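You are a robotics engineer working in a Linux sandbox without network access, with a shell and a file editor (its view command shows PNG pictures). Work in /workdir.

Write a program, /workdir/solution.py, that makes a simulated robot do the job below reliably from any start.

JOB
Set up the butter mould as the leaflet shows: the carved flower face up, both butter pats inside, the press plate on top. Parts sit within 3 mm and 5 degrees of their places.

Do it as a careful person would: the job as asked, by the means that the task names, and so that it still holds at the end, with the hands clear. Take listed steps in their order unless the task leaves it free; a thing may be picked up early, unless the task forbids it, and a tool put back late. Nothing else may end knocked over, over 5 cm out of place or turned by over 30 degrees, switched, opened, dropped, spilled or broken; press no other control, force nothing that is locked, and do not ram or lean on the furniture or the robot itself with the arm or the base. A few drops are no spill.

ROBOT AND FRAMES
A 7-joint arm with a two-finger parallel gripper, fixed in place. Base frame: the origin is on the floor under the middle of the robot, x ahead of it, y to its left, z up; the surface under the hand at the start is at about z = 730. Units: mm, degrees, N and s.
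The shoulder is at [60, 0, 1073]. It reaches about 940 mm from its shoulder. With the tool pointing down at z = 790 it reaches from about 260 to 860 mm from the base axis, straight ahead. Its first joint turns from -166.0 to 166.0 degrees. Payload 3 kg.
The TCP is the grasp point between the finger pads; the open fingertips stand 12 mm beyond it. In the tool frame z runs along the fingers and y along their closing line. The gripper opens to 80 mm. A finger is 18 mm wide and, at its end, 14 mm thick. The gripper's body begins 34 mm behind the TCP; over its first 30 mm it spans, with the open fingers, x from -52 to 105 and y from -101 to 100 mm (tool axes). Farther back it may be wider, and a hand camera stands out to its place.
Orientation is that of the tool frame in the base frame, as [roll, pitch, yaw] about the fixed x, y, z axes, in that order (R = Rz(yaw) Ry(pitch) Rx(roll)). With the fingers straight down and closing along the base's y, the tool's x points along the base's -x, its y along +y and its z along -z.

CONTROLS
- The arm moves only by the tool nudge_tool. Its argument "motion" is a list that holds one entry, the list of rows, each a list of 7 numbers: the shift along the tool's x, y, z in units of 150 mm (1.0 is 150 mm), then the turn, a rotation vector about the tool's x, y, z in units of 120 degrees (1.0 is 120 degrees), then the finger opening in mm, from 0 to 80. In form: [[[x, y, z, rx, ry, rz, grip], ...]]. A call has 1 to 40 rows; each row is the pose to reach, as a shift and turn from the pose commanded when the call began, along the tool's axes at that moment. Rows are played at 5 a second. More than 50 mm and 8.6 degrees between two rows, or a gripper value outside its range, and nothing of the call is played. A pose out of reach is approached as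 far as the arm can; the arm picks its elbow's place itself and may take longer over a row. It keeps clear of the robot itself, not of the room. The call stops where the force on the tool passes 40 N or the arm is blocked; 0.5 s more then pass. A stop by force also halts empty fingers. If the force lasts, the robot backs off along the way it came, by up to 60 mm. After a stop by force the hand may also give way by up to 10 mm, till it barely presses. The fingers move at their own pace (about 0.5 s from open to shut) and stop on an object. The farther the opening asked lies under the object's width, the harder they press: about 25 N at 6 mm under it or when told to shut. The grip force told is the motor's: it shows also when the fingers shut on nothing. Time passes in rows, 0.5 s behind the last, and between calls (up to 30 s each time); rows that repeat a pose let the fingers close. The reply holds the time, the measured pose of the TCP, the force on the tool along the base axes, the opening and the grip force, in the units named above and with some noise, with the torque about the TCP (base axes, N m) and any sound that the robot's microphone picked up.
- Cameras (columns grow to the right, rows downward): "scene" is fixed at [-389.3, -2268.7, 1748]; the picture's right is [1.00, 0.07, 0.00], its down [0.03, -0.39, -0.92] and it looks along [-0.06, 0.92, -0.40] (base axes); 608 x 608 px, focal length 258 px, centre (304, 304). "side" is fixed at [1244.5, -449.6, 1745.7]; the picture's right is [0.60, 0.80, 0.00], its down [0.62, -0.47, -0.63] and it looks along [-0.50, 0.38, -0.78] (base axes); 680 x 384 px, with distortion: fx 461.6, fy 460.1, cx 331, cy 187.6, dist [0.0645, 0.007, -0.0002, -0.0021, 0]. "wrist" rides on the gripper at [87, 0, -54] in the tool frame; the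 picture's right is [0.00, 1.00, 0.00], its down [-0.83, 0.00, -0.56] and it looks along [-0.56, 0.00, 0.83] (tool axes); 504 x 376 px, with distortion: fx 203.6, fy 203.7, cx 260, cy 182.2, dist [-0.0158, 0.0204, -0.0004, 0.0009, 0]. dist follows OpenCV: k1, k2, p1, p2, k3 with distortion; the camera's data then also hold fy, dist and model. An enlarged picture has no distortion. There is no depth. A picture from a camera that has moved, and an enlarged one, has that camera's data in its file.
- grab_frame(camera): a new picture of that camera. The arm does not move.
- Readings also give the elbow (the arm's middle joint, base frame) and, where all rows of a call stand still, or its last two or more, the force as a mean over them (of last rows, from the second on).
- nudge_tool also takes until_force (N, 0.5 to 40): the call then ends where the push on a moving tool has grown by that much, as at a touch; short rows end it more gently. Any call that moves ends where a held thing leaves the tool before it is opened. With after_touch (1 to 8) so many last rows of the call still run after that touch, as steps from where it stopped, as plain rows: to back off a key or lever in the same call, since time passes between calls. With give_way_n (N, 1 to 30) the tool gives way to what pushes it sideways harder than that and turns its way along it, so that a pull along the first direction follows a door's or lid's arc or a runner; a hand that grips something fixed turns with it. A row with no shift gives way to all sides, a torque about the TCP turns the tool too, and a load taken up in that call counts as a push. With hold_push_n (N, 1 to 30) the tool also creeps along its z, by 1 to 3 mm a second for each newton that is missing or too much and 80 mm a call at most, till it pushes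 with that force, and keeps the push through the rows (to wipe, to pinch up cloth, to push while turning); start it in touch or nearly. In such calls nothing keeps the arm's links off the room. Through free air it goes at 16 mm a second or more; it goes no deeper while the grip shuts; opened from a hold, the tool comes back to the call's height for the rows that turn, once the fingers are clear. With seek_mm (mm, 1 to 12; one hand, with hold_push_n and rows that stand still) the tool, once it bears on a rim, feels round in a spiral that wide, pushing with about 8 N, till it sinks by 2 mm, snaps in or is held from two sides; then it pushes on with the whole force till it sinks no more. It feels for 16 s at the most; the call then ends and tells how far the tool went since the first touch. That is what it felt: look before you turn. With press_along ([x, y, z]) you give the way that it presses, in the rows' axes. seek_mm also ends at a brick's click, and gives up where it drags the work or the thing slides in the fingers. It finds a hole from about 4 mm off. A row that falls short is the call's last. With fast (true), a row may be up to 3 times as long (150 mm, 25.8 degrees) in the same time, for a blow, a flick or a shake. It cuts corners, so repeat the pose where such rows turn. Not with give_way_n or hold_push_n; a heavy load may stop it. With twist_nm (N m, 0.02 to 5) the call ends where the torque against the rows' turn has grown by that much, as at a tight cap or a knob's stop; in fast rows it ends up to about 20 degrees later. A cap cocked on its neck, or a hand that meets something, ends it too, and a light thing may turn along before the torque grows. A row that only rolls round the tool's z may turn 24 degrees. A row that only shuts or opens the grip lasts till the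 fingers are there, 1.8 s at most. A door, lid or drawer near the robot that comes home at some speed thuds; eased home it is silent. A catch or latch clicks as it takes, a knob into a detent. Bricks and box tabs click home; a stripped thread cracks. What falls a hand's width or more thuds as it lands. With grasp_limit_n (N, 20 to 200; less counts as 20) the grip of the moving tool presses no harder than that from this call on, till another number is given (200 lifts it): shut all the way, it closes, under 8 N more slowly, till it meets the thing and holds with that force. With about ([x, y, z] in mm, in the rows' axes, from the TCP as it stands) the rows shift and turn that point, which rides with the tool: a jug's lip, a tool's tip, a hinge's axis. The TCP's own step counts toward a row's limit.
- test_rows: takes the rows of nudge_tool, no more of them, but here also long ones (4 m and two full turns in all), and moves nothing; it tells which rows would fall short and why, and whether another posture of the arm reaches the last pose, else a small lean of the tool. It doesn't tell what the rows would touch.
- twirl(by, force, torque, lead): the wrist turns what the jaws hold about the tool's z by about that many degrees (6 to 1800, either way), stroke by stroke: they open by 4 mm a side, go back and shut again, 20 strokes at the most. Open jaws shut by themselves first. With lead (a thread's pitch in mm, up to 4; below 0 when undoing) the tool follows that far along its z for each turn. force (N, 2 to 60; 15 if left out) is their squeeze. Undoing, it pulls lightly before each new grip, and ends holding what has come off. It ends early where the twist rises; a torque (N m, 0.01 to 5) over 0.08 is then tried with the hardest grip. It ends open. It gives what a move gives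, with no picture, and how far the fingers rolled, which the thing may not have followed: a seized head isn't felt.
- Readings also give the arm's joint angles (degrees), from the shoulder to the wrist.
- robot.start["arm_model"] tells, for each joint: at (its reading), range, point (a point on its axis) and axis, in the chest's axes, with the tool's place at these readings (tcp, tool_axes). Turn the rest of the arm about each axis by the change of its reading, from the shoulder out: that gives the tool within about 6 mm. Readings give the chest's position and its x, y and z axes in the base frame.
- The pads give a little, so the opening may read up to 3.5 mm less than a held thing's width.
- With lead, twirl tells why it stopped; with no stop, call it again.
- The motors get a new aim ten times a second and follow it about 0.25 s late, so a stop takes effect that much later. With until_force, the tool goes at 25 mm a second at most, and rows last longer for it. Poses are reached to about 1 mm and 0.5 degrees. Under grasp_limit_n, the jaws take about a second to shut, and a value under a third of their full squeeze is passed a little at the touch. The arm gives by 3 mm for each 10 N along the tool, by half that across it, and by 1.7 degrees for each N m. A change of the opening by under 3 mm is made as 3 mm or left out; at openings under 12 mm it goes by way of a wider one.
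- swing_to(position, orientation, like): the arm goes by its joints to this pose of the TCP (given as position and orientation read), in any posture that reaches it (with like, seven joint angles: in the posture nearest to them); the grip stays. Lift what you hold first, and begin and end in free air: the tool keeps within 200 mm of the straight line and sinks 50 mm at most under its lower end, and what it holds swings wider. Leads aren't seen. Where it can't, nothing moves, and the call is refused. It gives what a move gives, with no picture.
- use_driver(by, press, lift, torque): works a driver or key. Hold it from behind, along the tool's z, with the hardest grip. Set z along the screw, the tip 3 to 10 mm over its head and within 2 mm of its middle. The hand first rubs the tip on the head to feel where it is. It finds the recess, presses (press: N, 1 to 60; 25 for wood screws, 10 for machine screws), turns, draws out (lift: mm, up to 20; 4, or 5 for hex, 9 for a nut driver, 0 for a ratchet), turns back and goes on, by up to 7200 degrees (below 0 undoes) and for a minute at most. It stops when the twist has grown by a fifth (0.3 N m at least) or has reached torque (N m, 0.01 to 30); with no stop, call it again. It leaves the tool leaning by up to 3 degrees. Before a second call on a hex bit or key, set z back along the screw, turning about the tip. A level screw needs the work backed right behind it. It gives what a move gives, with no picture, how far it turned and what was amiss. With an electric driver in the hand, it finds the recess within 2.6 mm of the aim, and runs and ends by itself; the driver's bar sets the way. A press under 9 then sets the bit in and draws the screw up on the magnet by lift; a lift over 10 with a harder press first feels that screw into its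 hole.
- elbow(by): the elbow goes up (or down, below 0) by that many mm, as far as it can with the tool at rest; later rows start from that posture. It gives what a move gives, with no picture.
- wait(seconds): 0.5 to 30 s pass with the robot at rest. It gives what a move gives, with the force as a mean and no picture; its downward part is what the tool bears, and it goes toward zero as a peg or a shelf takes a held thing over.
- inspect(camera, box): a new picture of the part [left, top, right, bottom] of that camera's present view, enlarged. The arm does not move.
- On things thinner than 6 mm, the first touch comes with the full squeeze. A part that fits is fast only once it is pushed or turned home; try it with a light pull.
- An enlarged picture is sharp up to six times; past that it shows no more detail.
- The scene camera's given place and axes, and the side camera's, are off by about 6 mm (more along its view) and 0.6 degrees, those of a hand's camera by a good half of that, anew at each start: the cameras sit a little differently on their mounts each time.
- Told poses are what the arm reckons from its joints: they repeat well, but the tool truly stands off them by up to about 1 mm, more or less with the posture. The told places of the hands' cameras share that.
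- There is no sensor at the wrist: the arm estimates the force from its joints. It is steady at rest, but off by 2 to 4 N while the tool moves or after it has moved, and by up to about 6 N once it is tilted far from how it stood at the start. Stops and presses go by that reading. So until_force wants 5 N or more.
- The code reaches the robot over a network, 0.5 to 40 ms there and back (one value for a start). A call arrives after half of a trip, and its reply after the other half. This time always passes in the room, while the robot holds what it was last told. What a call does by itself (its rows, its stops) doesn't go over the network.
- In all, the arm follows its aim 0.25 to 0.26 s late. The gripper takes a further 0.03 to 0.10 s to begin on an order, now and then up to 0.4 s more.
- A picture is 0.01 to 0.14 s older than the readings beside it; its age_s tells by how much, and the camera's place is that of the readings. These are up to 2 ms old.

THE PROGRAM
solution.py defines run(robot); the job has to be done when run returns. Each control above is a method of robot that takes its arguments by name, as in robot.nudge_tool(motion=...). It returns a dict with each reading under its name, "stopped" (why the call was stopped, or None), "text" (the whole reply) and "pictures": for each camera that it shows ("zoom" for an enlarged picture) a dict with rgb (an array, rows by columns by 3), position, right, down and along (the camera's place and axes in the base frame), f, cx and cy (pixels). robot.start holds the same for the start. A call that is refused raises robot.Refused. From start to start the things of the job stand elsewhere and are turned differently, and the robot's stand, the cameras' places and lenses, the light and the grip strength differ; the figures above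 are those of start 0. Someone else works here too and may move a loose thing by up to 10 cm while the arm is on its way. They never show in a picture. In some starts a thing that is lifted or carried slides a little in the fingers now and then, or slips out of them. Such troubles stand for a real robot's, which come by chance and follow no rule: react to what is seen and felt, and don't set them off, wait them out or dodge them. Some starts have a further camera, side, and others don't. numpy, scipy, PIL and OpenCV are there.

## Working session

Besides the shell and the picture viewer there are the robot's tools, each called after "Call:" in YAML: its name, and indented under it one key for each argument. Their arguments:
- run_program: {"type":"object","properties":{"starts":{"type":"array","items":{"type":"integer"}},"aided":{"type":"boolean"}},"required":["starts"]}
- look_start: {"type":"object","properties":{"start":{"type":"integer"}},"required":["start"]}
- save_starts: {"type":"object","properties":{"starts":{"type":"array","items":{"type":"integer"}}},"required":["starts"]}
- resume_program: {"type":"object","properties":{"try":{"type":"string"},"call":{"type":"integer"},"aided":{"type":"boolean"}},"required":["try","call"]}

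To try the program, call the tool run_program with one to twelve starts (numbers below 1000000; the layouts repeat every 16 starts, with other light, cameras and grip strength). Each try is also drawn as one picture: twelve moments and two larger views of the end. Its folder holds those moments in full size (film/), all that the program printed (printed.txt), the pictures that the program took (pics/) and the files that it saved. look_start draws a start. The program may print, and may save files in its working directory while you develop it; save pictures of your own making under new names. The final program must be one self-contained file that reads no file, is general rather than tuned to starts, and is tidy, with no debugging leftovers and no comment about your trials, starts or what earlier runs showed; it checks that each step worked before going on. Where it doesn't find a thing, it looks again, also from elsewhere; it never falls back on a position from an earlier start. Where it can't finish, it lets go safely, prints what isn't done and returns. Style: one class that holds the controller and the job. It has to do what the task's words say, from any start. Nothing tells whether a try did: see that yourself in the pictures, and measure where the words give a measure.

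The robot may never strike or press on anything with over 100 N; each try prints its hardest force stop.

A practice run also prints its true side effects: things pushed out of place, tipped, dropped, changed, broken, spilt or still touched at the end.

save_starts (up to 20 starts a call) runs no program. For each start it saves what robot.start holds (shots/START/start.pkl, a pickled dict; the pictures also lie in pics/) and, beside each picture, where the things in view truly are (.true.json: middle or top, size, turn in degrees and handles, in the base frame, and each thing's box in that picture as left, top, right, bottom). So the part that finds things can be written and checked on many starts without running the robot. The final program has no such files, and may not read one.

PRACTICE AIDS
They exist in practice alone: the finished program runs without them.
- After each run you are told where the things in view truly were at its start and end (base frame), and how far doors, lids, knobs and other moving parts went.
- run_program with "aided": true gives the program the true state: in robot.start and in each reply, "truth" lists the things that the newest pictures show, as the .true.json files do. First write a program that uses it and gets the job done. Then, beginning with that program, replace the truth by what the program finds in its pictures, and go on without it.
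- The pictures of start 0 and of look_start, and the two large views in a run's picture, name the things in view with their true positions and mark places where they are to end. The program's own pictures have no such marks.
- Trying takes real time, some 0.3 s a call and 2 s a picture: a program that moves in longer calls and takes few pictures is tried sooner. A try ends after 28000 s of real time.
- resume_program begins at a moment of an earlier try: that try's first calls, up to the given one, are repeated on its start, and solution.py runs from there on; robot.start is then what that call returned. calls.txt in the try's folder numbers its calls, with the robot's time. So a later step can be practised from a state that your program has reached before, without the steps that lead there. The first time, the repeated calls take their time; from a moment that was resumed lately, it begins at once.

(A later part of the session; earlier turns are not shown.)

View /workdir/tmp/a.png

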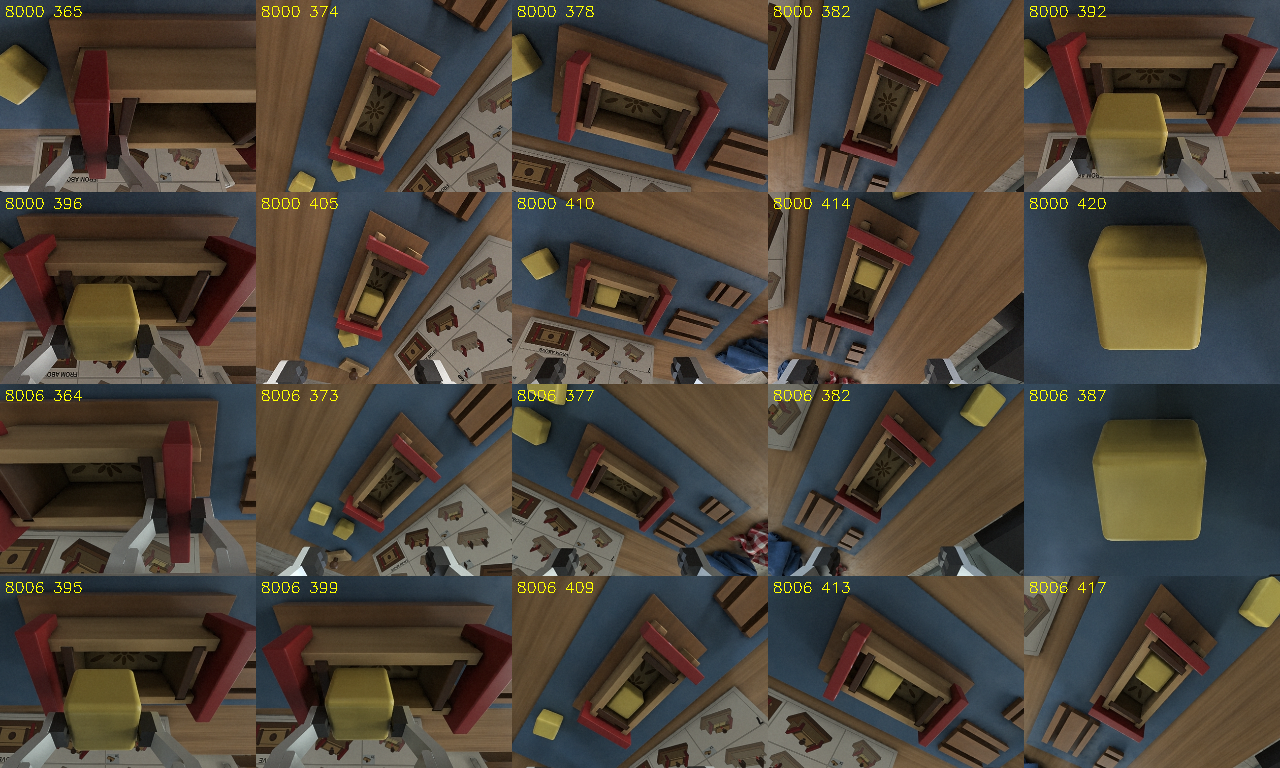

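```bash
cd /workdir && sed -n 1,460p src/job.py
```

```text
# ---------------------------------------------------------------- the job

# The leaflet's steps, each with its seats in the mould's frame.
STEPS = {
    "flower": [shift(z=30)],
    "side": [shift(0, 34, 20) @ turn("z", 180), shift(0, -34, 20)],
    "end": [shift(59 * s, 0, 30) for s in BOTH],
    "clamp": [shift(83 * s, 0, 60) for s in BOTH],
    "pat": [shift(26.5 * s, 0, 44) for s in BOTH],
    "press": [shift(z=86)],
}
NAMES = {"flower": "flower plate", "side": "side board", "end": "end board", "clamp": "clamp",
         "pat": "butter pat", "press": "press plate"}
COVERED_BY = {"flower": "side", "side": "clamp", "end": "press", "pat": "press"}

# How far a part may seem to be from its seat, in mm and degrees. Slots hold all but the last two in place.
# Each further check of a part allows a little more, lest noise in the measuring undo what is good.
TOLERANCE = {**dict.fromkeys(STEPS, (3.2, 4.2)), "pat": (1.8, 3.6), "press": (1.9, 3.6)}
SLACK = (0.0, 0.2, 0.4, 0.6, 0.7)

# How each part finds its way in: the sway along and across the mould, then stations over the seat as (along,
# across, height, tilt about x, tilt about y). A tilted part enters with one end, which then guides the other.
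ENTRIES = {
    "flower": ((1.2, 1.2), [(0, 0, 9, 0, 0), (0, 0, 3, 0, 0)]),
    "side": ((0, 1.2), [(-3, -2.5, 21, 0, 3), (-3, 0, 17.5, 0, 3), (-3, 0, 11.5, 0, 3), (1.5, 0, 10, 0, 3),
                        (1.5, 0, 6.5, 0, 0), (0, 0, 5.5, 0, 0)]),
    "end": ((1.5, 0), [(0, -1.5, 73, -6, 0), (0, -1.5, 66, -6, 0), (0, 1.2, 65, -6, 0), (0, 1.2, 60, -2, 0),
                       (0, 0, 57, 0, 0)]),
    "clamp": ((1.5, 0), [(0, 1, 42, -5, 0), (0, 1, 24, -5, 0), (0, -1, 23, -5, 0), (0, -1, 18, 0, 0),
                         (0, 0, 15, 0, 0), (0, 0, 8, 0, 0)]),
    "pat": ((0, 0), [(0, 0, 57, 0, 0), (0, 0, 48, 0, 0)]),
    "press": ((1.5, 1.2), [(0, 0, 14, 0, 0), (0, 0, 4, 0, 0)]),
}
PAT_FALL = 26.0
RACK_SLOTS = {"side": [shift(-255, y, 2) for y in (27, 83)], "end": [shift(x, -75, 2) for x in (-262, -318)]}

# The middles of the zones that are looked at, in the work board's frame: along the board, and on the table before it.
CENTRE = (0, -35, 25)
ZONES = [(x, y, 25) for y in (-35, -240) for x in (0, -270, 270)]

# The views that the camera is calibrated with: the last joint's angle, the sight's slant and the tool's pitch.
ALL_ROUND = ((0, 45, -20), (80, 50, -25), (70, 10, 15), (-90, 50, -25), (-90, 0, 25), (-175, 15, 0))

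# A fit is beyond doubt if this share of its outline lies on edges, and it overrules a likelier one by this lead.
PLAIN, LEAD = 0.78, 0.12

# Pale edges spread in a picture, so a held part seems nearer to the camera than it is. Those with play are aimed off.
AIM_OFF = {"pat": 0.6, "press": 1.7}

FIRM_SQUEEZE, SOFT_SQUEEZE = 8.0, 3.0
FIRM_PUSH, SOFT_PUSH = 8.0, 5.0
TOUCH = 7.0

# The job is given up after so many setbacks, or after so many searches of the whole table that lack the next part.
PATIENCE, SEARCHES = 20, 5


def step_of(part):
    return list(STEPS).index(part.kind)


def way_in(kind, attempt):
    """A part's poses in its seat's frame from above the rim to just inside, with a sway that dies out.

    Later attempts sway wider and lead with the other end in turn.
    """
    sway, stations = (np.array(values, float) for values in ENTRIES[kind])
    if attempt % 2:
        stations *= (1, -1, 1, -1, 1) if stations[:, 3].any() else (-1, 1, 1, 1, -1)
    star = np.array([(0, 0), (1, 1), (0, 0), (-1, -1), (0, 0), (1, -1), (0, 0), (-1, 1)]) * min(1 + attempt / 4, 1.8)
    top, bottom = stations[[0, -1], 2]
    heights = np.arange(top, bottom, -0.25 if sway.any() else -5)
    steps = np.array([np.interp(-heights, -stations[:, 2], column) for column in stations.T]).T
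    steps[:, :2] += np.resize(star, (len(heights), 2)) * sway * np.minimum((heights - bottom) / 2.5, 1)[:, None]
    return [*(from_step(np.r_[step, 0]) for step in steps), shift(z=bottom)]


class ButterMould:
    """Holds what is known of the work place, moves the arm and does the job.

    A step that goes wrong raises RuntimeError; the job then takes stock and goes on from what it sees.
    """

    def __init__(self, robot):
        self.robot, start = robot, robot.start
        self.read(start)
        self.aim, self.opening = self.tool, 80.0
        picture = start["pictures"]["wrist"]
        self.optics = Record(f=picture["f"], centre=np.array([picture["cx"], picture["cy"]]),
                             size=np.array(picture["rgb"].shape[1::-1]))
        self.mount, self.mount_error = inverse(self.tool) @ camera_pose(picture), np.eye(4)
        self.lens = tuple(self.mount[:3, 3])
        self.shoulder = start["chest position"] + start["arm_model"]["point"][0] @ np.array(start["chest axes"])
        self.sole_tint = np.zeros(3, np.float32)
        self.board = self.leaflet = self.sole = self.held = self.grip = self.width = None
        self.parts, self.last_seen, self.earlier, self.failed_tools = [], {}, {}, []
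        self.random, self.vain_searches = np.random.default_rng(0), 0

    # ------------------------------------------------------------ moving

    def read(self, reply):
        self.tool = pose(reply["position"], Rotation.from_euler("xyz", reply["orientation"], degrees=True).as_matrix())
        self.gap, self.swivel = reply["finger_gap"], reply["joint angles"][2]

    def play(self, path, gaps=(), **limits):
        """Plays a short path in one call, at first with the given finger gaps. Returns whether a touch ended it."""
        rows = [[*(to_step(inverse(self.aim) @ at) / ([150] * 3 + [120] * 3)).tolist(), float(gap)]
                for at, gap in zip(path, [*gaps, *[self.opening] * len(path)])]
        reply = self.robot.nudge_tool(motion=[rows + rows[-1:]], **limits)
        self.read(reply)
        distance, angle = apart(path[-1], self.tool)
        trust = 1 if reply["stopped"] or distance > 2.5 or angle > 1.5 else 0.3
        self.aim = path[-1] @ from_step(trust * to_step(inverse(path[-1]) @ self.tool))
        empty = self.gap < self.opening + 1 and reply["grasp_force"] < 2
        if self.held and (empty or "left the tool" in str(reply["stopped"])):
            part, self.held = self.held, None
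            self.lose(part, "slipped out of the fingers")
        if reply["stopped"] and "until_force" not in limits:
            raise RuntimeError(f"the arm was stopped: {reply['stopped']}")
        if not reply["stopped"] and "hold_push_n" not in limits and (distance > 10 or angle > 4):
            raise RuntimeError("the arm fell short of a pose")
        return bool(reply["stopped"])

    def move(self, *targets, stride=35.0, **limits):
        """Goes straight from pose to pose. Returns whether a touch ended the way."""
        path = []
        for start, end in zip([self.aim, *targets], targets):
            path += route(start, end, self.shoulder, stride)
        return any(self.play(path[at:at + 20], **limits) for at in range(0, len(path), 20))

    def feel(self, *targets, force=TOUCH):
        """Moves slowly until a touch. Returns whether there was one."""
        return self.move(*targets, stride=6, until_force=force)

    def land(self, goal):
        """Goes down to a pose at which a touch is due, and gently on a little past it."""
        if not self.feel(shift(z=min(5, self.aim[2, 3] - goal[2, 3])) @ goal):
            self.move(goal, shift(z=-4) @ goal, stride=1.5, until_force=TOUCH)

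    def rise(self, height, stride=6):
        self.move(shift(z=height) @ self.aim, stride=stride)

    def set_opening(self, opening):
        self.opening = opening
        self.play([self.aim] * 4)

    def squeeze(self, opening):
        """Closes the fingers, over the last of the way in stages, so that they meet a part gently."""
        gaps = [opening + spare for spare in (16, 12, 8, 4) if opening + spare < self.gap - 3]
        self.opening = opening
        self.play([self.aim] * (len(gaps) + 4), gaps)

    def cross(self, target):
        """Goes over everything in the way to a pose, or to a safe height above it."""
        points = hand_points(round(max(self.gap, self.opening)), self.lens)
        if self.held:
            points = np.vstack([points, carry(self.grip, self.held.shape.skin)])
        way = np.array([self.aim, *route(self.aim, target, self.shoulder, 12)])
        ground = widened(self.ground(self.held), 20)
        np.maximum(ground.heights, 54, out=ground.heights)
        safe = (way[:, 2, 3] - headroom(ground, way, points)).max() + (18 if self.held else 30)
        start, end = (shift(z=max(safe - at[2, 3], 0)) @ at for at in (self.aim, target))
        self.move(start, end, stride=25 if self.held else 40)
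        if abs(self.swivel) > 20:
            self.read(self.robot.elbow(by=150))

    def travel(self, target):
        """Goes over everything in the way, and slowly down to a pose."""
        self.cross(target)
        if self.aim[2, 3] > target[2, 3] + 1.5 and self.feel(target):
            raise RuntimeError("something was in the way")

    # ------------------------------------------------------------ what is known

    def bodies(self, *left_out):
        """Everything known to stand on the table."""
        known = [self.board, self.leaflet, self.sole, *self.parts]
        return [body for body in known if body and not any(body is other for other in left_out)]

    def ground(self, *left_out):
        return height_map(self.board.pose, self.bodies(*left_out))

    def seated(self, *kinds):
        return [part for part in self.parts if part.seat is not None and part.kind in kinds]

    def loose(self, *kinds):
        return [part for part in self.parts if part.seat is None and part.kind in kinds]

    def open_seats(self, kind):
        return [seat for seat in range(len(STEPS[kind])) if all(part.seat != seat for part in self.seated(kind))]

    def on_mould(self, part):
        points = carry(inverse(self.sole.pose) @ part.pose, part.shape.skin)
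        return inside(points, box(-120, 120, -58, 58, 20, 300)[None]).any()

    def lacking(self):
        return [kind for kind, seats in STEPS.items() if sum(part.kind == kind for part in self.parts) < len(seats)]

    def forget(self, part):
        self.parts = [other for other in self.parts if other is not part]
        self.last_seen[part.kind] = part.pose

    def lose(self, part, how):
        self.forget(part)
        raise RuntimeError(f"the {NAMES[part.kind]} {how}")

    def seat_pose(self, part, seat):
        """A seat's pose, turned the way that is nearest to how a part lies."""
        quarters = own_turns(part.kind, NEARLY_SAME["pat"] if part.kind == "pat" else [])
        places = [self.sole.pose @ STEPS[part.kind][seat] @ half @ quarter
                  for half, quarter in product(alike(part.kind), quarters)]
        return min(places, key=lambda place: apart(place, part.pose)[1])

    def misfit(self, part, seat):
        """How far a part is from a seat, in mm and degrees. Height counts less: views from above tell it poorly."""
        place = self.seat_pose(part, seat)
        way = middle_of(part) - carry(place, part.shape.middle)
        return np.array([np.linalg.norm(way * (1, 1, 0.6)), apart(place, part.pose)[1]])

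    def note_seat(self, part):
        """Counts a part as seated if it lies within the tolerance of a seat that is open to it."""
        slack, part.seat = SLACK[min(part.checks, len(SLACK) - 1)], None
        for seat in self.open_seats(part.kind):
            if (self.misfit(part, seat) - slack <= TOLERANCE[part.kind]).all():
                part.seat, part.pose = seat, self.seat_pose(part, seat)

    # ------------------------------------------------------------ seeing

    def view_of(self, picture):
        """A wrist picture made ready for fitting."""
        rgb, told = picture["rgb"].astype(np.float32), camera_pose(picture)
        red, green, blue = np.log(cv2.GaussianBlur(rgb, (0, 0), 1.2) + 4).transpose(2, 0, 1)
        hand = hand_boxes(self.gap, self.lens)[:-1] + [[-1.0], [1.0]]
        return Record(told=told, camera=told @ self.mount_error, f=picture["f"],
                      centre=np.array([picture["cx"], picture["cy"]]) - 0.5, image=cv2.GaussianBlur(rgb, (0, 0), 0.9),
                      tints=np.dstack([red + blue - 2 * green, blue - red, green]) - self.sole_tint,
                      hand=Record(pose=self.tool, shape=Record(boxes=hand, bounds=bounds_of(hand))))

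    def look(self, *bodies, points=()):
        """A view from where the hand is, enlarged to hold just the given bodies and points."""
        points, size = [*points, *(corner for body in bodies for corner in corners_of(body))], self.optics.size
        middle, half = size / 2, size / 2
        if points:
            self.optics.camera = self.tool @ self.mount @ self.mount_error
            pixels = np.clip(project(self.optics, points), 0, size)
            half = size / 2 * np.clip(((np.ptp(pixels, axis=0) + 40) / size).max(), 0.25, 1)
            middle = np.clip((pixels.min(0) + pixels.max(0)) / 2, half, size - half)
        frame = np.rint(np.r_[middle - half, middle + half]).astype(int).tolist()
        return self.view_of(self.robot.inspect(camera="wrist", box=frame)["pictures"]["zoom"])

    def sight(self, point, roll, slant):
        """The direction in which a point is seen at a slant, from a side given by the last joint's angle."""
        return carry(turn("yz", (-slant, heading(point - self.shoulder) - roll)), -UP)

    def face(self, point, roll, distance, slant, pitch=0):
        """Brings the camera to look at a point."""
        yaw, sight = turn("z", heading(point - self.shoulder) - roll), self.sight(point, roll, slant)
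        tool = pose(point - distance * sight) @ yaw @ pose(rotation=DOWN) @ turn("y", pitch) @ inverse(pose(self.lens))
        ground, points = widened(self.ground(), 25), hand_points(80, self.lens)
        np.maximum(ground.heights, 80, out=ground.heights)
        for _ in range(60):
            stretch = posture(tool, self.shoulder).stretch
            if not 260 < stretch < FULL_STRETCH - 25:
                tool = pose(np.sign(400 - stretch) * 10 * unit((tool[:3, 3] - self.shoulder) * [1, 1, 0])) @ tool
            elif headroom(ground, tool, points) < 30:
                tool = shift(z=10) @ tool
        self.opening = 80.0
        self.cross(tool)
        self.move(tool)

    def see_board(self, view):
        """Puts the work board, and the leaflet behind it, where a view suggests. Returns the share that matches."""
        board, match = find_work_board(view)
        self.board = Record(shape=WORK_BOARD, pose=board)
        self.leaflet = Record(shape=LEAFLET_ZONE, pose=board @ LEAFLET_PLACE)
        return match

    def spot_sole(self):
        """Looks round for the work board, and from above that for the sole. Returns the sole and the view of it.

        Seen from aside, other blue things may pass for the board, so both have to be plain from above.
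        """
        for bearing in (None, 0, 45, -45):
            if bearing is not None:
                lookout = turn("z", bearing) @ pose((400, 0, TABLE_HEIGHT + 380), DOWN)
                self.move(shift(z=lookout[2, 3] - self.aim[2, 3]) @ self.aim, lookout)
            if self.see_board(self.look()) < 0.1:
                continue
            self.face(self.board.pose[:3, 3], 0, 400, 25)
            views = [self.look()]
            if self.see_board(views[0]) < 0.24:
                continue
            sole = fit(views, SOLE, self.board.pose @ shift(y=-10), (15, 15, 3, 0.5, 0.5, 3), [])
            if sole.support < 0.85:
                sole = find_shifted(views, SOLE, self.board.pose, [])
            if sole.support >= 0.85:
                return sole, views
        raise RuntimeError("the mould's sole was not found")

    def find_mould(self):
        """Measures the sole from all round, and with it the camera's true place on the hand and the work board."""
        sole, views = self.spot_sole()
        for roll, slant, pitch in ALL_ROUND:
            self.face(carry(sole.pose, 30 * UP), roll, 260, slant, pitch)
            views.append(self.look(sole))
        self.mount_error, sole.pose = calibrate(views[1:], sole.pose)
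        for view in views:
            view.camera = view.told @ self.mount_error
        board = shift(z=sole.pose[2, 3] - self.board.pose[2, 3]) @ self.board.pose
        self.sole, self.board = sole, fit(views, WORK_BOARD, board, (8, 8, 0.05, 0.01, 0.01, 2), [sole])
        self.sole_tint = np.median(np.vstack(upward_tints(views, sole, [])), axis=0)
        return views

    def find_leaflet(self, views):
        """Narrows the room kept for the leaflet to where it stands, if the views show that."""
        guesses = [self.board.pose @ shift(x) for x in range(-80, 121, 40)]
        fits = [fit(views, LEAFLET, guess @ LEAFLET_PLACE, (15, 8, 0.5, 0.3, 0.3, 2), self.bodies(self.leaflet),
                    guess @ pose(LEAFLET_PLACE[:3, 3])) for guess in guesses]
        found = max(fits, key=lambda found: found.support)
        if found.support > 0.75 and found.points > 100:
            self.leaflet = found

    def see_mould(self, views, far=False):
        """Follows the sole, and all that sits on it, to where the views show it. Returns whether they do.

        Several views are each brought in line with the sole itself, from which the parts' places are measured.
        """
        mould, back = [self.sole, *self.seated(*STEPS)], inverse(self.sole.pose)
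        shape = joined([body.shape for body in mould], [back @ body.pose for body in mould])
        others = self.bodies(*mould)
        flat = self.board.pose @ from_step(to_step(inverse(self.board.pose) @ self.sole.pose) * [1, 1, 0, 0, 0, 1])
        for spread in ((1, 1, 0.5, 0.1, 0.1, 0.4), (6, 6, 0.5, 0.1, 0.1, 3)):
            found = fit(views, shape, flat, spread, others, flat)
            if found.support > 0.7:
                break
        if far and found.support < 0.65:
            found = find_shifted(views, shape, flat, others)
        if found.support < 0.6:
            return False
        for body in mould:
            body.pose = found.pose @ back @ body.pose
        for view in views if len(views) > 1 else []:
            seen = fit([view], SOLE, found.pose, (1, 1, 1, 0.2, 0.2, 0.2), self.bodies(self.sole))
            if seen.support > 0.65:
                view.camera = found.pose @ inverse(seen.pose) @ view.camera
        return True

    def level(self, part, views):
        """Lays a part's pose flat on what it stands on, if the views agree with that."""
        flat = levelled(part.pose, middle_of(part))
        foot, middle = corners_of(Record(shape=part.shape, pose=flat))[:, 2].min(), middle_of(part)
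        if part.racked:
            lack = (self.board.pose @ RACK_SLOTS[part.kind][0])[2, 3] - foot
        else:
            lack = middle[2] - headroom(self.ground(part), np.eye(4), middle[None]) - foot
        if apart(flat, part.pose)[1] < 4.5 and -4 < lack < 7:
            spread = (2, 2, 0.3, 0.2, 0.2, 2) if part.racked else (2, 2, 0.03, 0.03, 0.03, 2)
            found = fit(views, part.shape, shift(z=lack) @ flat, spread, self.bodies(part), pose(middle))
            if found.support > part.support - (0.25 if lack > 0 else 0.1):
                part.pose = found.pose

    def confirm(self, part, views, spread):
        """Fits a known part anew. Returns whether it is still there, or None if the views don't show it."""
        others = self.bodies(part)
        found = fit_part(part.kind, views, part.pose, spread, others)
        if found.points < 20:
            return None
        plain = found.support > PLAIN and found.points > 60
        if found.support < 0.6 or not plain and colour_match(part.kind, views, found, others) < 0.25:
            return False
        if part.kind == "flower" and not carving_agrees(views, found, others):
            return False
        part.pose, part.support = found.pose, found.support
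        return True

    def find_racked(self, kind, views):
        """A board of a kind that stands in a slot of its rack and is not yet known; None if there is none."""
        slots = [self.board.pose @ slot for slot in RACK_SLOTS.get(kind, [])]
        slots = [slot for slot in slots if all(apart(slot, part.pose)[0] > 20 for part in self.parts)]
        return identify(kind, views, slots, (5, 5, 1, 1.5, 1.5, 2), self.bodies())

    def find_loose(self, kind, views, fallen):
        """The best fit of one more part of a kind, upright or if asked also fallen; None if there is none."""
        bodies, groups = self.bodies(), []
        for view in views:
            add_depth(view, bodies)
        if kind not in RACK_SLOTS:
            maps = [evidence(kind, view, None) for view in views]
            groups += silhouettes(SHAPES[kind], views, maps, self.board.pose, False, self.random)
        if fallen:
            maps = [evidence(kind, view, view.earlier) for view in views]
            groups += silhouettes(SHAPES[kind], views, maps, self.board.pose, True, self.random)
            groups.append([self.sole.pose @ STEPS[kind][seat] for seat in self.open_seats(kind)])
            if kind in self.last_seen:
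                groups.append([self.last_seen[kind]])
        finds = [identify(kind, views, guesses, (6, 6, 5, 5, 5, 6), bodies) for guesses in groups]
        for found in [found for found in finds if found and found.support < PLAIN]:
            along = np.eye(3)[np.ptp(found.shape.bounds, axis=0).argmax()]
            guesses = [found.pose @ pose(share * along * np.ptp(found.shape.bounds, axis=0))
                       for share in np.linspace(-0.45, 0.45, 19)]
            finds.append(identify(kind, views, guesses, (6, 6, 3, 2, 2, 2), bodies))
        return max(filter(None, finds), key=lambda found: found.score, default=None)

    def discover(self, scans, fallen=True, least_support=0.0):
        """Looks in the views of some zones for the parts that are lacking, if asked also for fallen ones."""
        views = [*chain(*scans.values())]
        for kind in ("side", "end", "pat", "clamp", "flower", "press"):
            while kind in self.lacking():
                racked = self.find_racked(kind, views)
                found = racked or self.find_loose(kind, views, fallen)
                if not found or found.support < least_support:
                    break
                if kind == "end" and abs(found.pose[2, 1]) > abs(found.pose[2, 2]):
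                    found.pose = quarter_turned(found)
                vars(found).update(kind=kind, racked=found is racked, seat=None, aside=False, checks=0)
                self.parts.append(found)
                self.level(found, views)
                self.note_seat(found)

    def scan(self, zone):
        """Wide views of a zone from three sides. In the centre, an enlarged view of the mould follows each."""
        views, square = [], carry(self.board.pose, zone + lattice((-200, 200), (-200, 200), [0]))
        for roll in (70, -15, -110):
            self.face(square.mean(0), roll, 340, 20)
            views.append(self.look(points=square))
            if zone == CENTRE:
                views.append(self.look(self.sole, *filter(self.on_mould, self.parts)))
        for view, earlier in zip_longest(views, self.earlier.get(zone, [])):
            view.earlier = earlier
        return views

    def remember(self, scans):
        """Keeps the views of some zones to tell later what has changed there, provided that all they show is known."""
        if not self.lacking():
            for view in chain(*scans.values()):
                add_depth(view, self.bodies())
                view.earlier = None
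            self.earlier.update(scans)

    def scan_mould(self):
        """Scans the centre and follows the mould to where it stands. A part that is lacking may lie over it."""
        for _ in range(2):
            views = self.scan(CENTRE)
            if self.see_mould(views[1::2]):
                return views
            self.see_mould(views[::2], far=True)
        if not self.lacking():
            raise RuntimeError("the mould was not found")
        return views

    def first_survey(self):
        """Finds the mould, the parts and the leaflet."""
        views = self.find_mould()
        scans = {zone: self.scan(zone) for zone in ZONES[:3]}
        self.discover(scans, fallen=False)
        self.find_leaflet([*views, *chain(*scans.values())])
        self.remember(scans)
```

```bash
cd /workdir && sed -n 460,900p src/job.py
```

```text
    def survey(self, near):
        """Takes stock anew: at the mould, and then zone by zone, from a point outwards, until no part is lacking.

        A doubtful find counts only if no zone shows a better one.
        """
        scans = {CENTRE: self.scan_mould()}
        near = carry(inverse(self.board.pose), near)
        zones = sorted(ZONES, key=lambda zone: np.linalg.norm(near - zone) - zone[1])
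        for zone in zones:
            scans[zone] = scans.get(zone) or self.scan(zone)
            self.check_loose(carry(self.board.pose, zone), scans[zone])
            self.discover(scans, least_support=PLAIN)
            if zone == zones[0] and not self.check_built(scans[CENTRE][1::2]):
                self.discover(scans, least_support=PLAIN)
            if not self.lacking():
                break
        self.discover(scans)
        self.remember(scans)
        for part in self.loose("end"):
            if not part.racked:
                self.read_grain(part)

    def read_grain(self, part):
        """Looks at the face of a fallen end board, whose grain tells its width from its height."""
        middle = middle_of(part)
        roll, slant = max(product(range(-135, 91, 45), (20, 50)),
                          key=lambda way: abs(self.sight(middle, *way) @ part.pose[:3, 0]))
        self.face(middle, roll, 170, slant, 25 - slant)
        views = [self.look(part)]
        if self.confirm(part, views, (3, 3, 2, 2, 2, 2)) and not grain_agrees(views[0], part, self.bodies(part)):
            part.pose = quarter_turned(part)

    def check_loose(self, middle, views):
        """Measures the loose parts round a point anew, and forgets those that are no longer there."""
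        for part in self.loose(*STEPS):
            if np.linalg.norm(middle_of(part) - middle) < 260 and not self.on_mould(part):
                there = self.confirm(part, views, (3, 3, 2, 2, 2, 3))
                if there:
                    self.level(part, views)
                elif there is False:
                    self.forget(part)

    def check_built(self, views):
        """Checks each part on the mould that others don't cover. Returns whether all of them are still there."""
        built, count = sorted(filter(self.on_mould, self.parts), key=step_of, reverse=True), len(self.parts)
        for part in built:
            if part.seat is None or all(other.kind != COVERED_BY.get(part.kind) for other in built):
                self.check_part(part, views)
        return len(self.parts) == count

    def check_mould(self):
        """Looks the mould over from three sides."""
        views = self.scan_mould()
        self.check_built(views[1::2])
        self.remember({CENTRE: views})

    def check_part(self, part, views):
        """Measures a part that was put in its seat, and notes whether it sits there."""
        place, others = part.pose, self.bodies(part)
        there = self.confirm(part, views, (2, 2, 1.5, 2, 2, 2))
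        if there is False or there and part.support < 0.75:
            found = identify(part.kind, views, [place], (6, 6, 6, 7, 7, 6), others)
            if found and (not there or found.support > max(part.support + LEAD, 0.82)):
                part.pose, part.support = found.pose, found.support
            elif not there:
                self.forget(part)
        self.note_seat(part)
        part.checks += 1

    def see_grip(self, view):
        """Measures how the held part lies in the hand.

        A view tells little along its sight, least of a board seen edge-on, so a wide slip counts only if it shows.
        """
        part, others = self.held, self.bodies(self.held)
        shape, spreads = part.shape, np.array([(1.2, 0.6, 1.2, 0.4, 1.2, 0.4), (6, 0.6, 6, 0.4, 10, 0.4)])
        if part.kind == "end" and abs(self.grip[1, 0]) > 0.9:
            spreads[0, [0, 4]] = 0.3
        if part.kind == "press":
            spreads[:, [3, 5]] = 1.5
        if part.kind == "pat":
            spreads[0] = 4, 0.6, 4, 0.03, 0.03, 0.4
            give = np.abs(self.grip[1, :3]) * (self.width - self.gap - 0.3) / 2
            shape = make_shape(shape.bounds + [give, -give], bevel=shape.bevel)
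        found, slipped = (fit([view], shape, self.tool @ self.grip, spread, others, self.tool) for spread in spreads)
        if slipped.support > found.support + LEAD and seen_shift(view, found, slipped.pose, others) > 3:
            found = slipped
        if found.support < 0.5:
            raise RuntimeError(f"the {NAMES[part.kind]} could not be made out in the hand")
        part.pose, self.grip = found.pose, inverse(self.tool) @ found.pose

    def true_seat(self, kind, seat, view):
        """A seat's pose, fitted to the side boards where a view shows them."""
        nominal = self.sole.pose @ STEPS[kind][seat]
        if kind in ("flower", "side"):
            return nominal
        along = [STEPS[kind][seat][0, 3]] if kind in ("end", "clamp") else [end[0, 3] for end in STEPS["end"]]
        meant, seen = [], []
        for board in self.seated("side"):
            others = self.bodies(board)
            found = fit([view], board.shape, board.pose, (0.7, 0.7, 0.3, 0.5, 0.1, 0.3), others)
            if found.support < 0.6:
                found = fit([view], board.shape, board.pose, (0.7, 0.5, 0.3, 1.3, 0.1, 0.3), others, board.pose)
            if found.points > 60 and found.support < 0.45:
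                raise RuntimeError("a side board is out of place")
            points = [(x * STEPS["side"][board.seat][0, 0], 0, 76) for x in along]
            meant += list(carry(board.pose, points))
            seen += list(carry(found.pose, points))
        meant, seen = (np.array(points)[:, :2] @ [1, 1j] for points in (meant, seen))
        angle = np.angle(np.vdot(meant - meant.mean(), seen - seen.mean()), deg=True)
        return (shift(seen.mean().real, seen.mean().imag) @ turn("z", angle)
                @ shift(-meant.mean().real, -meant.mean().imag) @ nominal)

    def see_work(self, seat):
        """Measures the held part and its seat in one picture. Returns where to aim; None if the mould has gone."""
        self.held.pose = self.tool @ self.grip
        view = self.look(self.held, self.sole)
        self.see_grip(view)
        aside = pose(AIM_OFF.get(self.held.kind, 0) * self.tool[:3, 0] * (1, 1, 0))
        return aside @ self.true_seat(self.held.kind, seat, view) if self.see_mould([view]) else None

    def seek_mould(self):
        """Looks for the mould from higher up, with a part in the hand."""
        views = []
        self.rise(80, stride=15)
        for back in (0, 90):
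            self.cross(pose(back * unit((self.shoulder - self.aim[:3, 3]) * [1, 1, 0])) @ self.aim)
            self.held.pose = self.tool @ self.grip
            views.append(self.look())
        if not self.see_mould(views, far=True):
            raise RuntimeError("the mould is no longer where it was")

    # ------------------------------------------------------------ taking and putting down

    def plan(self, part, targets):
        return plan_transfer(part, targets, self.ground(part), self.shoulder, self.lens, self.failed_tools)

    def look_closely(self, part, tool):
        """Measures a part from above a pose of the tool. If it fits much worse than before, it has been moved."""
        self.opening = 80.0
        self.travel(shift(z=corners_of(part)[:, 2].max() + 55 - tool[2, 3]) @ tool)
        views, before = [self.look(part)], part.support
        if not self.confirm(part, views, (4, 4, 2, 3, 3, 3)) or part.support < 0.75 * before:
            self.lose(part, "is no longer where it was")
        if part.kind == "pat" and not self.on_mould(part):
            found = best_fit(part.kind, views, [part.pose], (1.5, 1.5, 1, 1, 1, 1), self.bodies(part))
            part.pose = found.pose if found else part.pose
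        self.level(part, views)

    def pick(self, part, plan, targets):
        """Looks at a part from close by, takes it and lifts it. Returns the plan as carried out, if one is left."""
        name = NAMES[part.kind]
        for _ in range(3):
            self.look_closely(part, plan.tool)
            earlier, plan = plan, self.plan(part, targets)
            if not plan:
                return None
            if (apart(earlier.tool, plan.tool) < (25, 20)).all():
                break
        away = way_out(plan.tool[:3, 1])
        above = pose((corners_of(part)[:, 2].max() + 30 - plan.tool[2, 3]) * away) @ plan.tool
        if apart(earlier.tool, plan.tool)[1] > 20:
            self.cross(above)
        self.set_opening(plan.opening)
        self.failed_tools.append(plan.tool)
        if self.feel(above, plan.tool) and apart(self.tool, plan.tool)[0] > 2.5:
            raise RuntimeError(f"the hand met something on its way to the {name}")
        self.squeeze(plan.width - (SOFT_SQUEEZE if part.kind == "pat" else FIRM_SQUEEZE))
        if not -4 < self.gap - plan.width < 3:
            self.set_opening(plan.opening)
            raise RuntimeError(f"the fingers missed the {name}")
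        self.failed_tools.pop()
        self.grip = from_step(to_step(inverse(self.tool) @ plan.tool) * [1, 0, 1, 0, 1, 0]) @ inverse(plan.grip)
        self.held, self.width, part.racked, part.aside = part, plan.width, False, False
        self.move(pose(18 * away) @ self.aim, stride=4)
        return plan

    def let_go(self, opening):
        """Opens the fingers, draws them out from under the part if need be, and lifts the hand."""
        part, self.held = self.held, None
        part.pose = self.tool @ self.grip
        self.set_opening(opening)
        retreat = np.array([self.aim @ shift(z=-back) for back in range(0, 61, 5)])
        free = headroom(height_map(self.board.pose, [part]), retreat, hand_points(opening, self.lens)) > -3
        if not free[0]:
            self.move(retreat[min(free.argmax() + 1, 12) if free.any() else -1], stride=6)
        self.rise(max(corners_of(part)[:, 2].max() + 20 - self.aim[2, 3], 2))
        self.opening = 80.0
        self.rise(45, stride=15)

    def set_down(self, target, release):
        """Stands the held part on a free spot and checks that it stays there."""
        part = self.held
        self.travel(shift(z=25) @ target @ inverse(self.grip))
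        part.pose = self.tool @ self.grip
        self.see_grip(self.look(part))
        if not self.feel(shift(z=15) @ target @ inverse(self.grip)):
            self.land(target @ inverse(self.grip))
        self.let_go(release)
        part.aside = True
        views = [self.look(part)]
        if not self.confirm(part, views, (4, 4, 3, 3, 3, 4)):
            self.lose(part, "did not stay where it was put")
        self.level(part, views)

    def carry_aside(self, part, stances):
        """Takes a part to a free spot in one of some stances. Returns whether there was a way."""
        targets = handy_places(part, stances, self.ground(part), self.shoulder, self.lens)
        plan = self.plan(part, targets)
        plan = plan and self.pick(part, plan, targets)
        if plan:
            self.set_down(plan.target, plan.release)
        return plan is not None

    def slide(self, part, target=None):
        """Slides a low part with the fingertips, to a target or into the open. Returns whether that was of use."""
        for looked in (False, True):
            plan = plan_slide(part, self.ground(part), self.shoulder, self.lens, target)
            if not plan:
                return False
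            if not looked:
                self.look_closely(part, plan.way[0])
        self.set_opening(plan.opening)
        if self.feel(*(shift(z=height) @ plan.way[0] for height in (25, 2.5))):
            raise RuntimeError(f"the hand met something on its way to the {NAMES[part.kind]}")
        if part.kind != "pat":
            self.move(shift(z=-2) @ plan.way[0], stride=1, until_force=SOFT_PUSH)
        for stretch in ([plan.way[0]] * 6, *np.array_split(plan.way, len(plan.way) // 20 + 1)):
            self.play(shift(z=self.aim[2, 3] - plan.way[0][2, 3]) @ stretch, press_along=(-self.aim[2, :3]).tolist(),
                      hold_push_n=SOFT_PUSH if part.kind == "pat" else FIRM_PUSH)
            if not -6 < plan.way[0][2, 3] - self.tool[2, 3] < plan.sinking + 6:
                break
        self.rise(20 + plan.sinking)
        self.opening = 80.0
        self.rise(50, stride=15)
        views = [self.look(*(Record(shape=part.shape, pose=place) for place in plan.places))]
        found = identify(part.kind, views, plan.places, (8, 8, 1, 1, 1, 6), self.bodies(part))
        if not found:
            self.lose(part, "was not seen after sliding it")
        distance = distance_between(part, found)
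        part.pose, part.support = found.pose, found.support
        self.level(part, views)
        return target is not None or distance > 4

    def make_way(self, part):
        """Brings a part that can't go straight to its seat one step nearer to that."""
        choices = [] if part.aside and upright(part) else [[np.eye(4)]]
        if len(next_stances(part)) > 1:
            choices.append(next_stances(part))
        if not upright(part) and not part.aside:
            choices.append([stance_of(part)])
        if any(self.carry_aside(part, stances) for stances in choices) or self.slide(part):
            return
        for other in sorted(self.loose(*STEPS), key=lambda other: distance_between(part, other)):
            if 0 < distance_between(part, other) < 170 and not other.racked and not other.aside:
                if self.carry_aside(other, [stance_of(other)]) or self.slide(other):
                    return
        self.lose(part, "can't be taken as it lies")

    def free_hand(self):
        """Puts down what is held, or opens the fingers a little, and lifts the hand."""
        part = self.held
        if not part:
            self.set_opening(min(self.gap + 8, 80))
            self.rise(max(TABLE_HEIGHT + 170 - self.aim[2, 3], 5), stride=10)
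            return
        part.pose = self.tool @ self.grip
        ground = self.ground(part)
        places = spare_places(part, [stance_of(part)], ground, self.shoulder)
        plan = best_placing(part.shape, inverse(self.grip)[None], 0, self.width, places, with_margins(ground),
                            self.shoulder, self.lens)
        if np.isfinite(plan.cost):
            self.set_down(plan.target, plan.release)
        else:
            self.feel(shift(z=TABLE_HEIGHT - self.aim[2, 3]) @ self.aim)
            self.let_go(min(self.width + 8, 80))

    # ------------------------------------------------------------ building

    def seat_targets(self, kind, seat):
        lift = shift(z=PAT_FALL if kind == "pat" else 0)
        return [lift @ self.sole.pose @ STEPS[kind][seat] @ turned for turned in alike(kind)]

    def choose(self, kind):
        """The next part of a kind, its seat and the plan to take it there, such that the other is served well too."""
        loose, seats = self.loose(kind), self.open_seats(kind)
        if not loose:
            self.vain_searches += 1
            raise RuntimeError(f"no {NAMES[kind]} was found")
        plans = {(index, seat): self.plan(part, self.seat_targets(kind, seat)) if upright(part) else None
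                 for (index, part), seat in product(enumerate(loose), seats)}
        costs = {pair: plan.cost if plan else 100 for pair, plan in plans.items()}
        pairs = min((list(enumerate(order)) for order in permutations(seats, len(loose))),
                    key=lambda pairs: sum(costs[pair] for pair in pairs))
        index, seat = min(pairs, key=lambda pair: (not self.on_mould(loose[pair[0]]), costs[pair]))
        return loose[index], seat, plans[index, seat]

    def insert(self, plan, seat):
        """Works the held part into its seat and lowers it; backs out and tries anew where it catches."""
        part, kind = self.held, self.held.kind
        turned = min(alike(kind), key=lambda turned: apart(self.sole.pose @ STEPS[kind][seat] @ turned, plan.target)[1])
        place = None
        for attempt in range(6):
            way = [at @ turned for at in way_in(kind, attempt)]
            above = shift(z=max(32 - ENTRIES[kind][1][0][2], 15)) @ way[0]
            if place is None:
                self.cross(self.sole.pose @ STEPS[kind][seat] @ above @ inverse(self.grip))
                place = self.see_work(seat)
            if place is None:
                self.seek_mould()
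                continue
            for at in (above, way[0]):
                if place is not None and not self.feel(place @ at @ inverse(self.grip)):
                    place = self.see_work(seat)
            if place is not None and not self.feel(*(place @ at @ inverse(self.grip) for at in way), force=2 * TOUCH):
                place = self.see_work(seat)
                entered = place is not None and (apart(place @ way[-1], part.pose) < 2.8).all()
                if entered and self.lower(place @ turned, seat, plan.release):
                    return
            depth = (self.sole.pose @ STEPS[kind][seat] @ above - self.aim @ self.grip)[2, 3]
            self.rise(max(depth, 3), stride=4)
        raise RuntimeError(f"the {NAMES[kind]} would not go in")

    def guide_down(self, goal, seat):
        """Takes an end board down its grooves in stages, each time away from a side board that it makes lean.

        Returns the tool's goal, so corrected.
        """
        for height in (52, 32, 14):
            if self.feel(shift(z=height) @ goal):
                break
            place, middle = self.see_work(seat), self.sole.pose @ STEPS["end"][seat]
            if place is not None:
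                lean = 2 * (inverse(middle) @ place)[1, 3] / SHAPES["side"].bounds[1, 2]
                goal = pose(-lean * (height + 18) * middle[:3, 1]) @ goal
        return goal

    def lower(self, place, seat, release):
        """Lowers the held part to a place, a pat as far as the fingers can follow. Returns whether it got there."""
        if self.held.kind == "pat":
            tool = levelled(place, place[:3, 3]) @ inverse(self.grip)
            ground = widened(self.ground(self.held), 1)
            goal = shift(z=1.5 - headroom(ground, tool, hand_points(release, self.lens))) @ tool
            self.feel(goal)
        else:
            way = (place - self.aim @ self.grip)[:3, 3]
            goal = pose(way if self.held.kind == "press" else way * UP) @ self.aim
            self.land(self.guide_down(goal, seat) if self.held.kind == "end" else goal)
        return self.tool[2, 3] - goal[2, 3] < 2.5

    def check_placed(self, part, seat):
        """Looks whether a part sits in its seat."""
        part.pose = self.seat_pose(part, seat)
        self.check_mould()
        if part.seat is None:
            raise RuntimeError(f"the {NAMES[part.kind]} does not sit in its place")

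    def advance(self, kind):
        """Puts one more part of a kind in its place, or makes way for that."""
        for part, seat in product(self.loose(kind), self.open_seats(kind)):
            place = self.seat_pose(part, seat)
            sunk = kind == "pat" and abs(middle_of(part)[2] - carry(place, part.shape.middle)[2]) < 2.5
            if sunk and upright(part) and self.misfit(part, seat)[0] < 29 and self.slide(part, place):
                return self.check_placed(part, seat)
        for part in sorted(filter(self.on_mould, self.parts), key=step_of, reverse=True):
            if part.kind != kind and (part.seat is None or (kind, part.kind) == ("side", "end")):
                part.seat = None
                self.make_way(part)
                return self.check_mould()
        part, seat, plan = self.choose(kind)
        plan = plan and self.pick(part, plan, self.seat_targets(kind, seat))
        if not plan:
            return self.make_way(part)
        self.insert(plan, seat)
        self.let_go(plan.release)
        return self.check_placed(part, seat)

    def undone(self):
        return [kind for kind in STEPS if self.open_seats(kind)]

    def build(self, near):
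        """Takes stock and does the steps that are left."""
        if not self.sole:
            self.first_survey()
        if self.lacking() or near is not None:
            self.survey(self.tool[:3, 3] if near is None else near)
        for _ in range(30):
            if not self.undone():
                return
            self.advance(self.undone()[0])
        raise RuntimeError("the work makes no headway")

    def work(self):
        """Does the job, going on after setbacks, and leaves the hand empty and clear."""
        near = None
        for _ in range(PATIENCE):
            try:
                if self.held or self.aim[2, 3] < TABLE_HEIGHT + 165:
                    self.free_hand()
                self.build(near)
                break
            except (RuntimeError, self.robot.Refused) as setback:
                print(f"Setback: {setback}.")
                near = self.tool[:3, 3]
                if self.vain_searches == SEARCHES:
                    break
        self.withdraw()
        if self.undone():
            print("Not done:", ", ".join(NAMES[kind] for kind in self.undone()))
        else:
            print("The butter mould is set up.")

    def withdraw(self):
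        for _ in range(3):
            try:
                self.free_hand()
                if not self.held:
                    return
            except (RuntimeError, self.robot.Refused) as setback:
                print(f"Setback: {setback}.")


def run(robot):
    ButterMould(robot).work()
```

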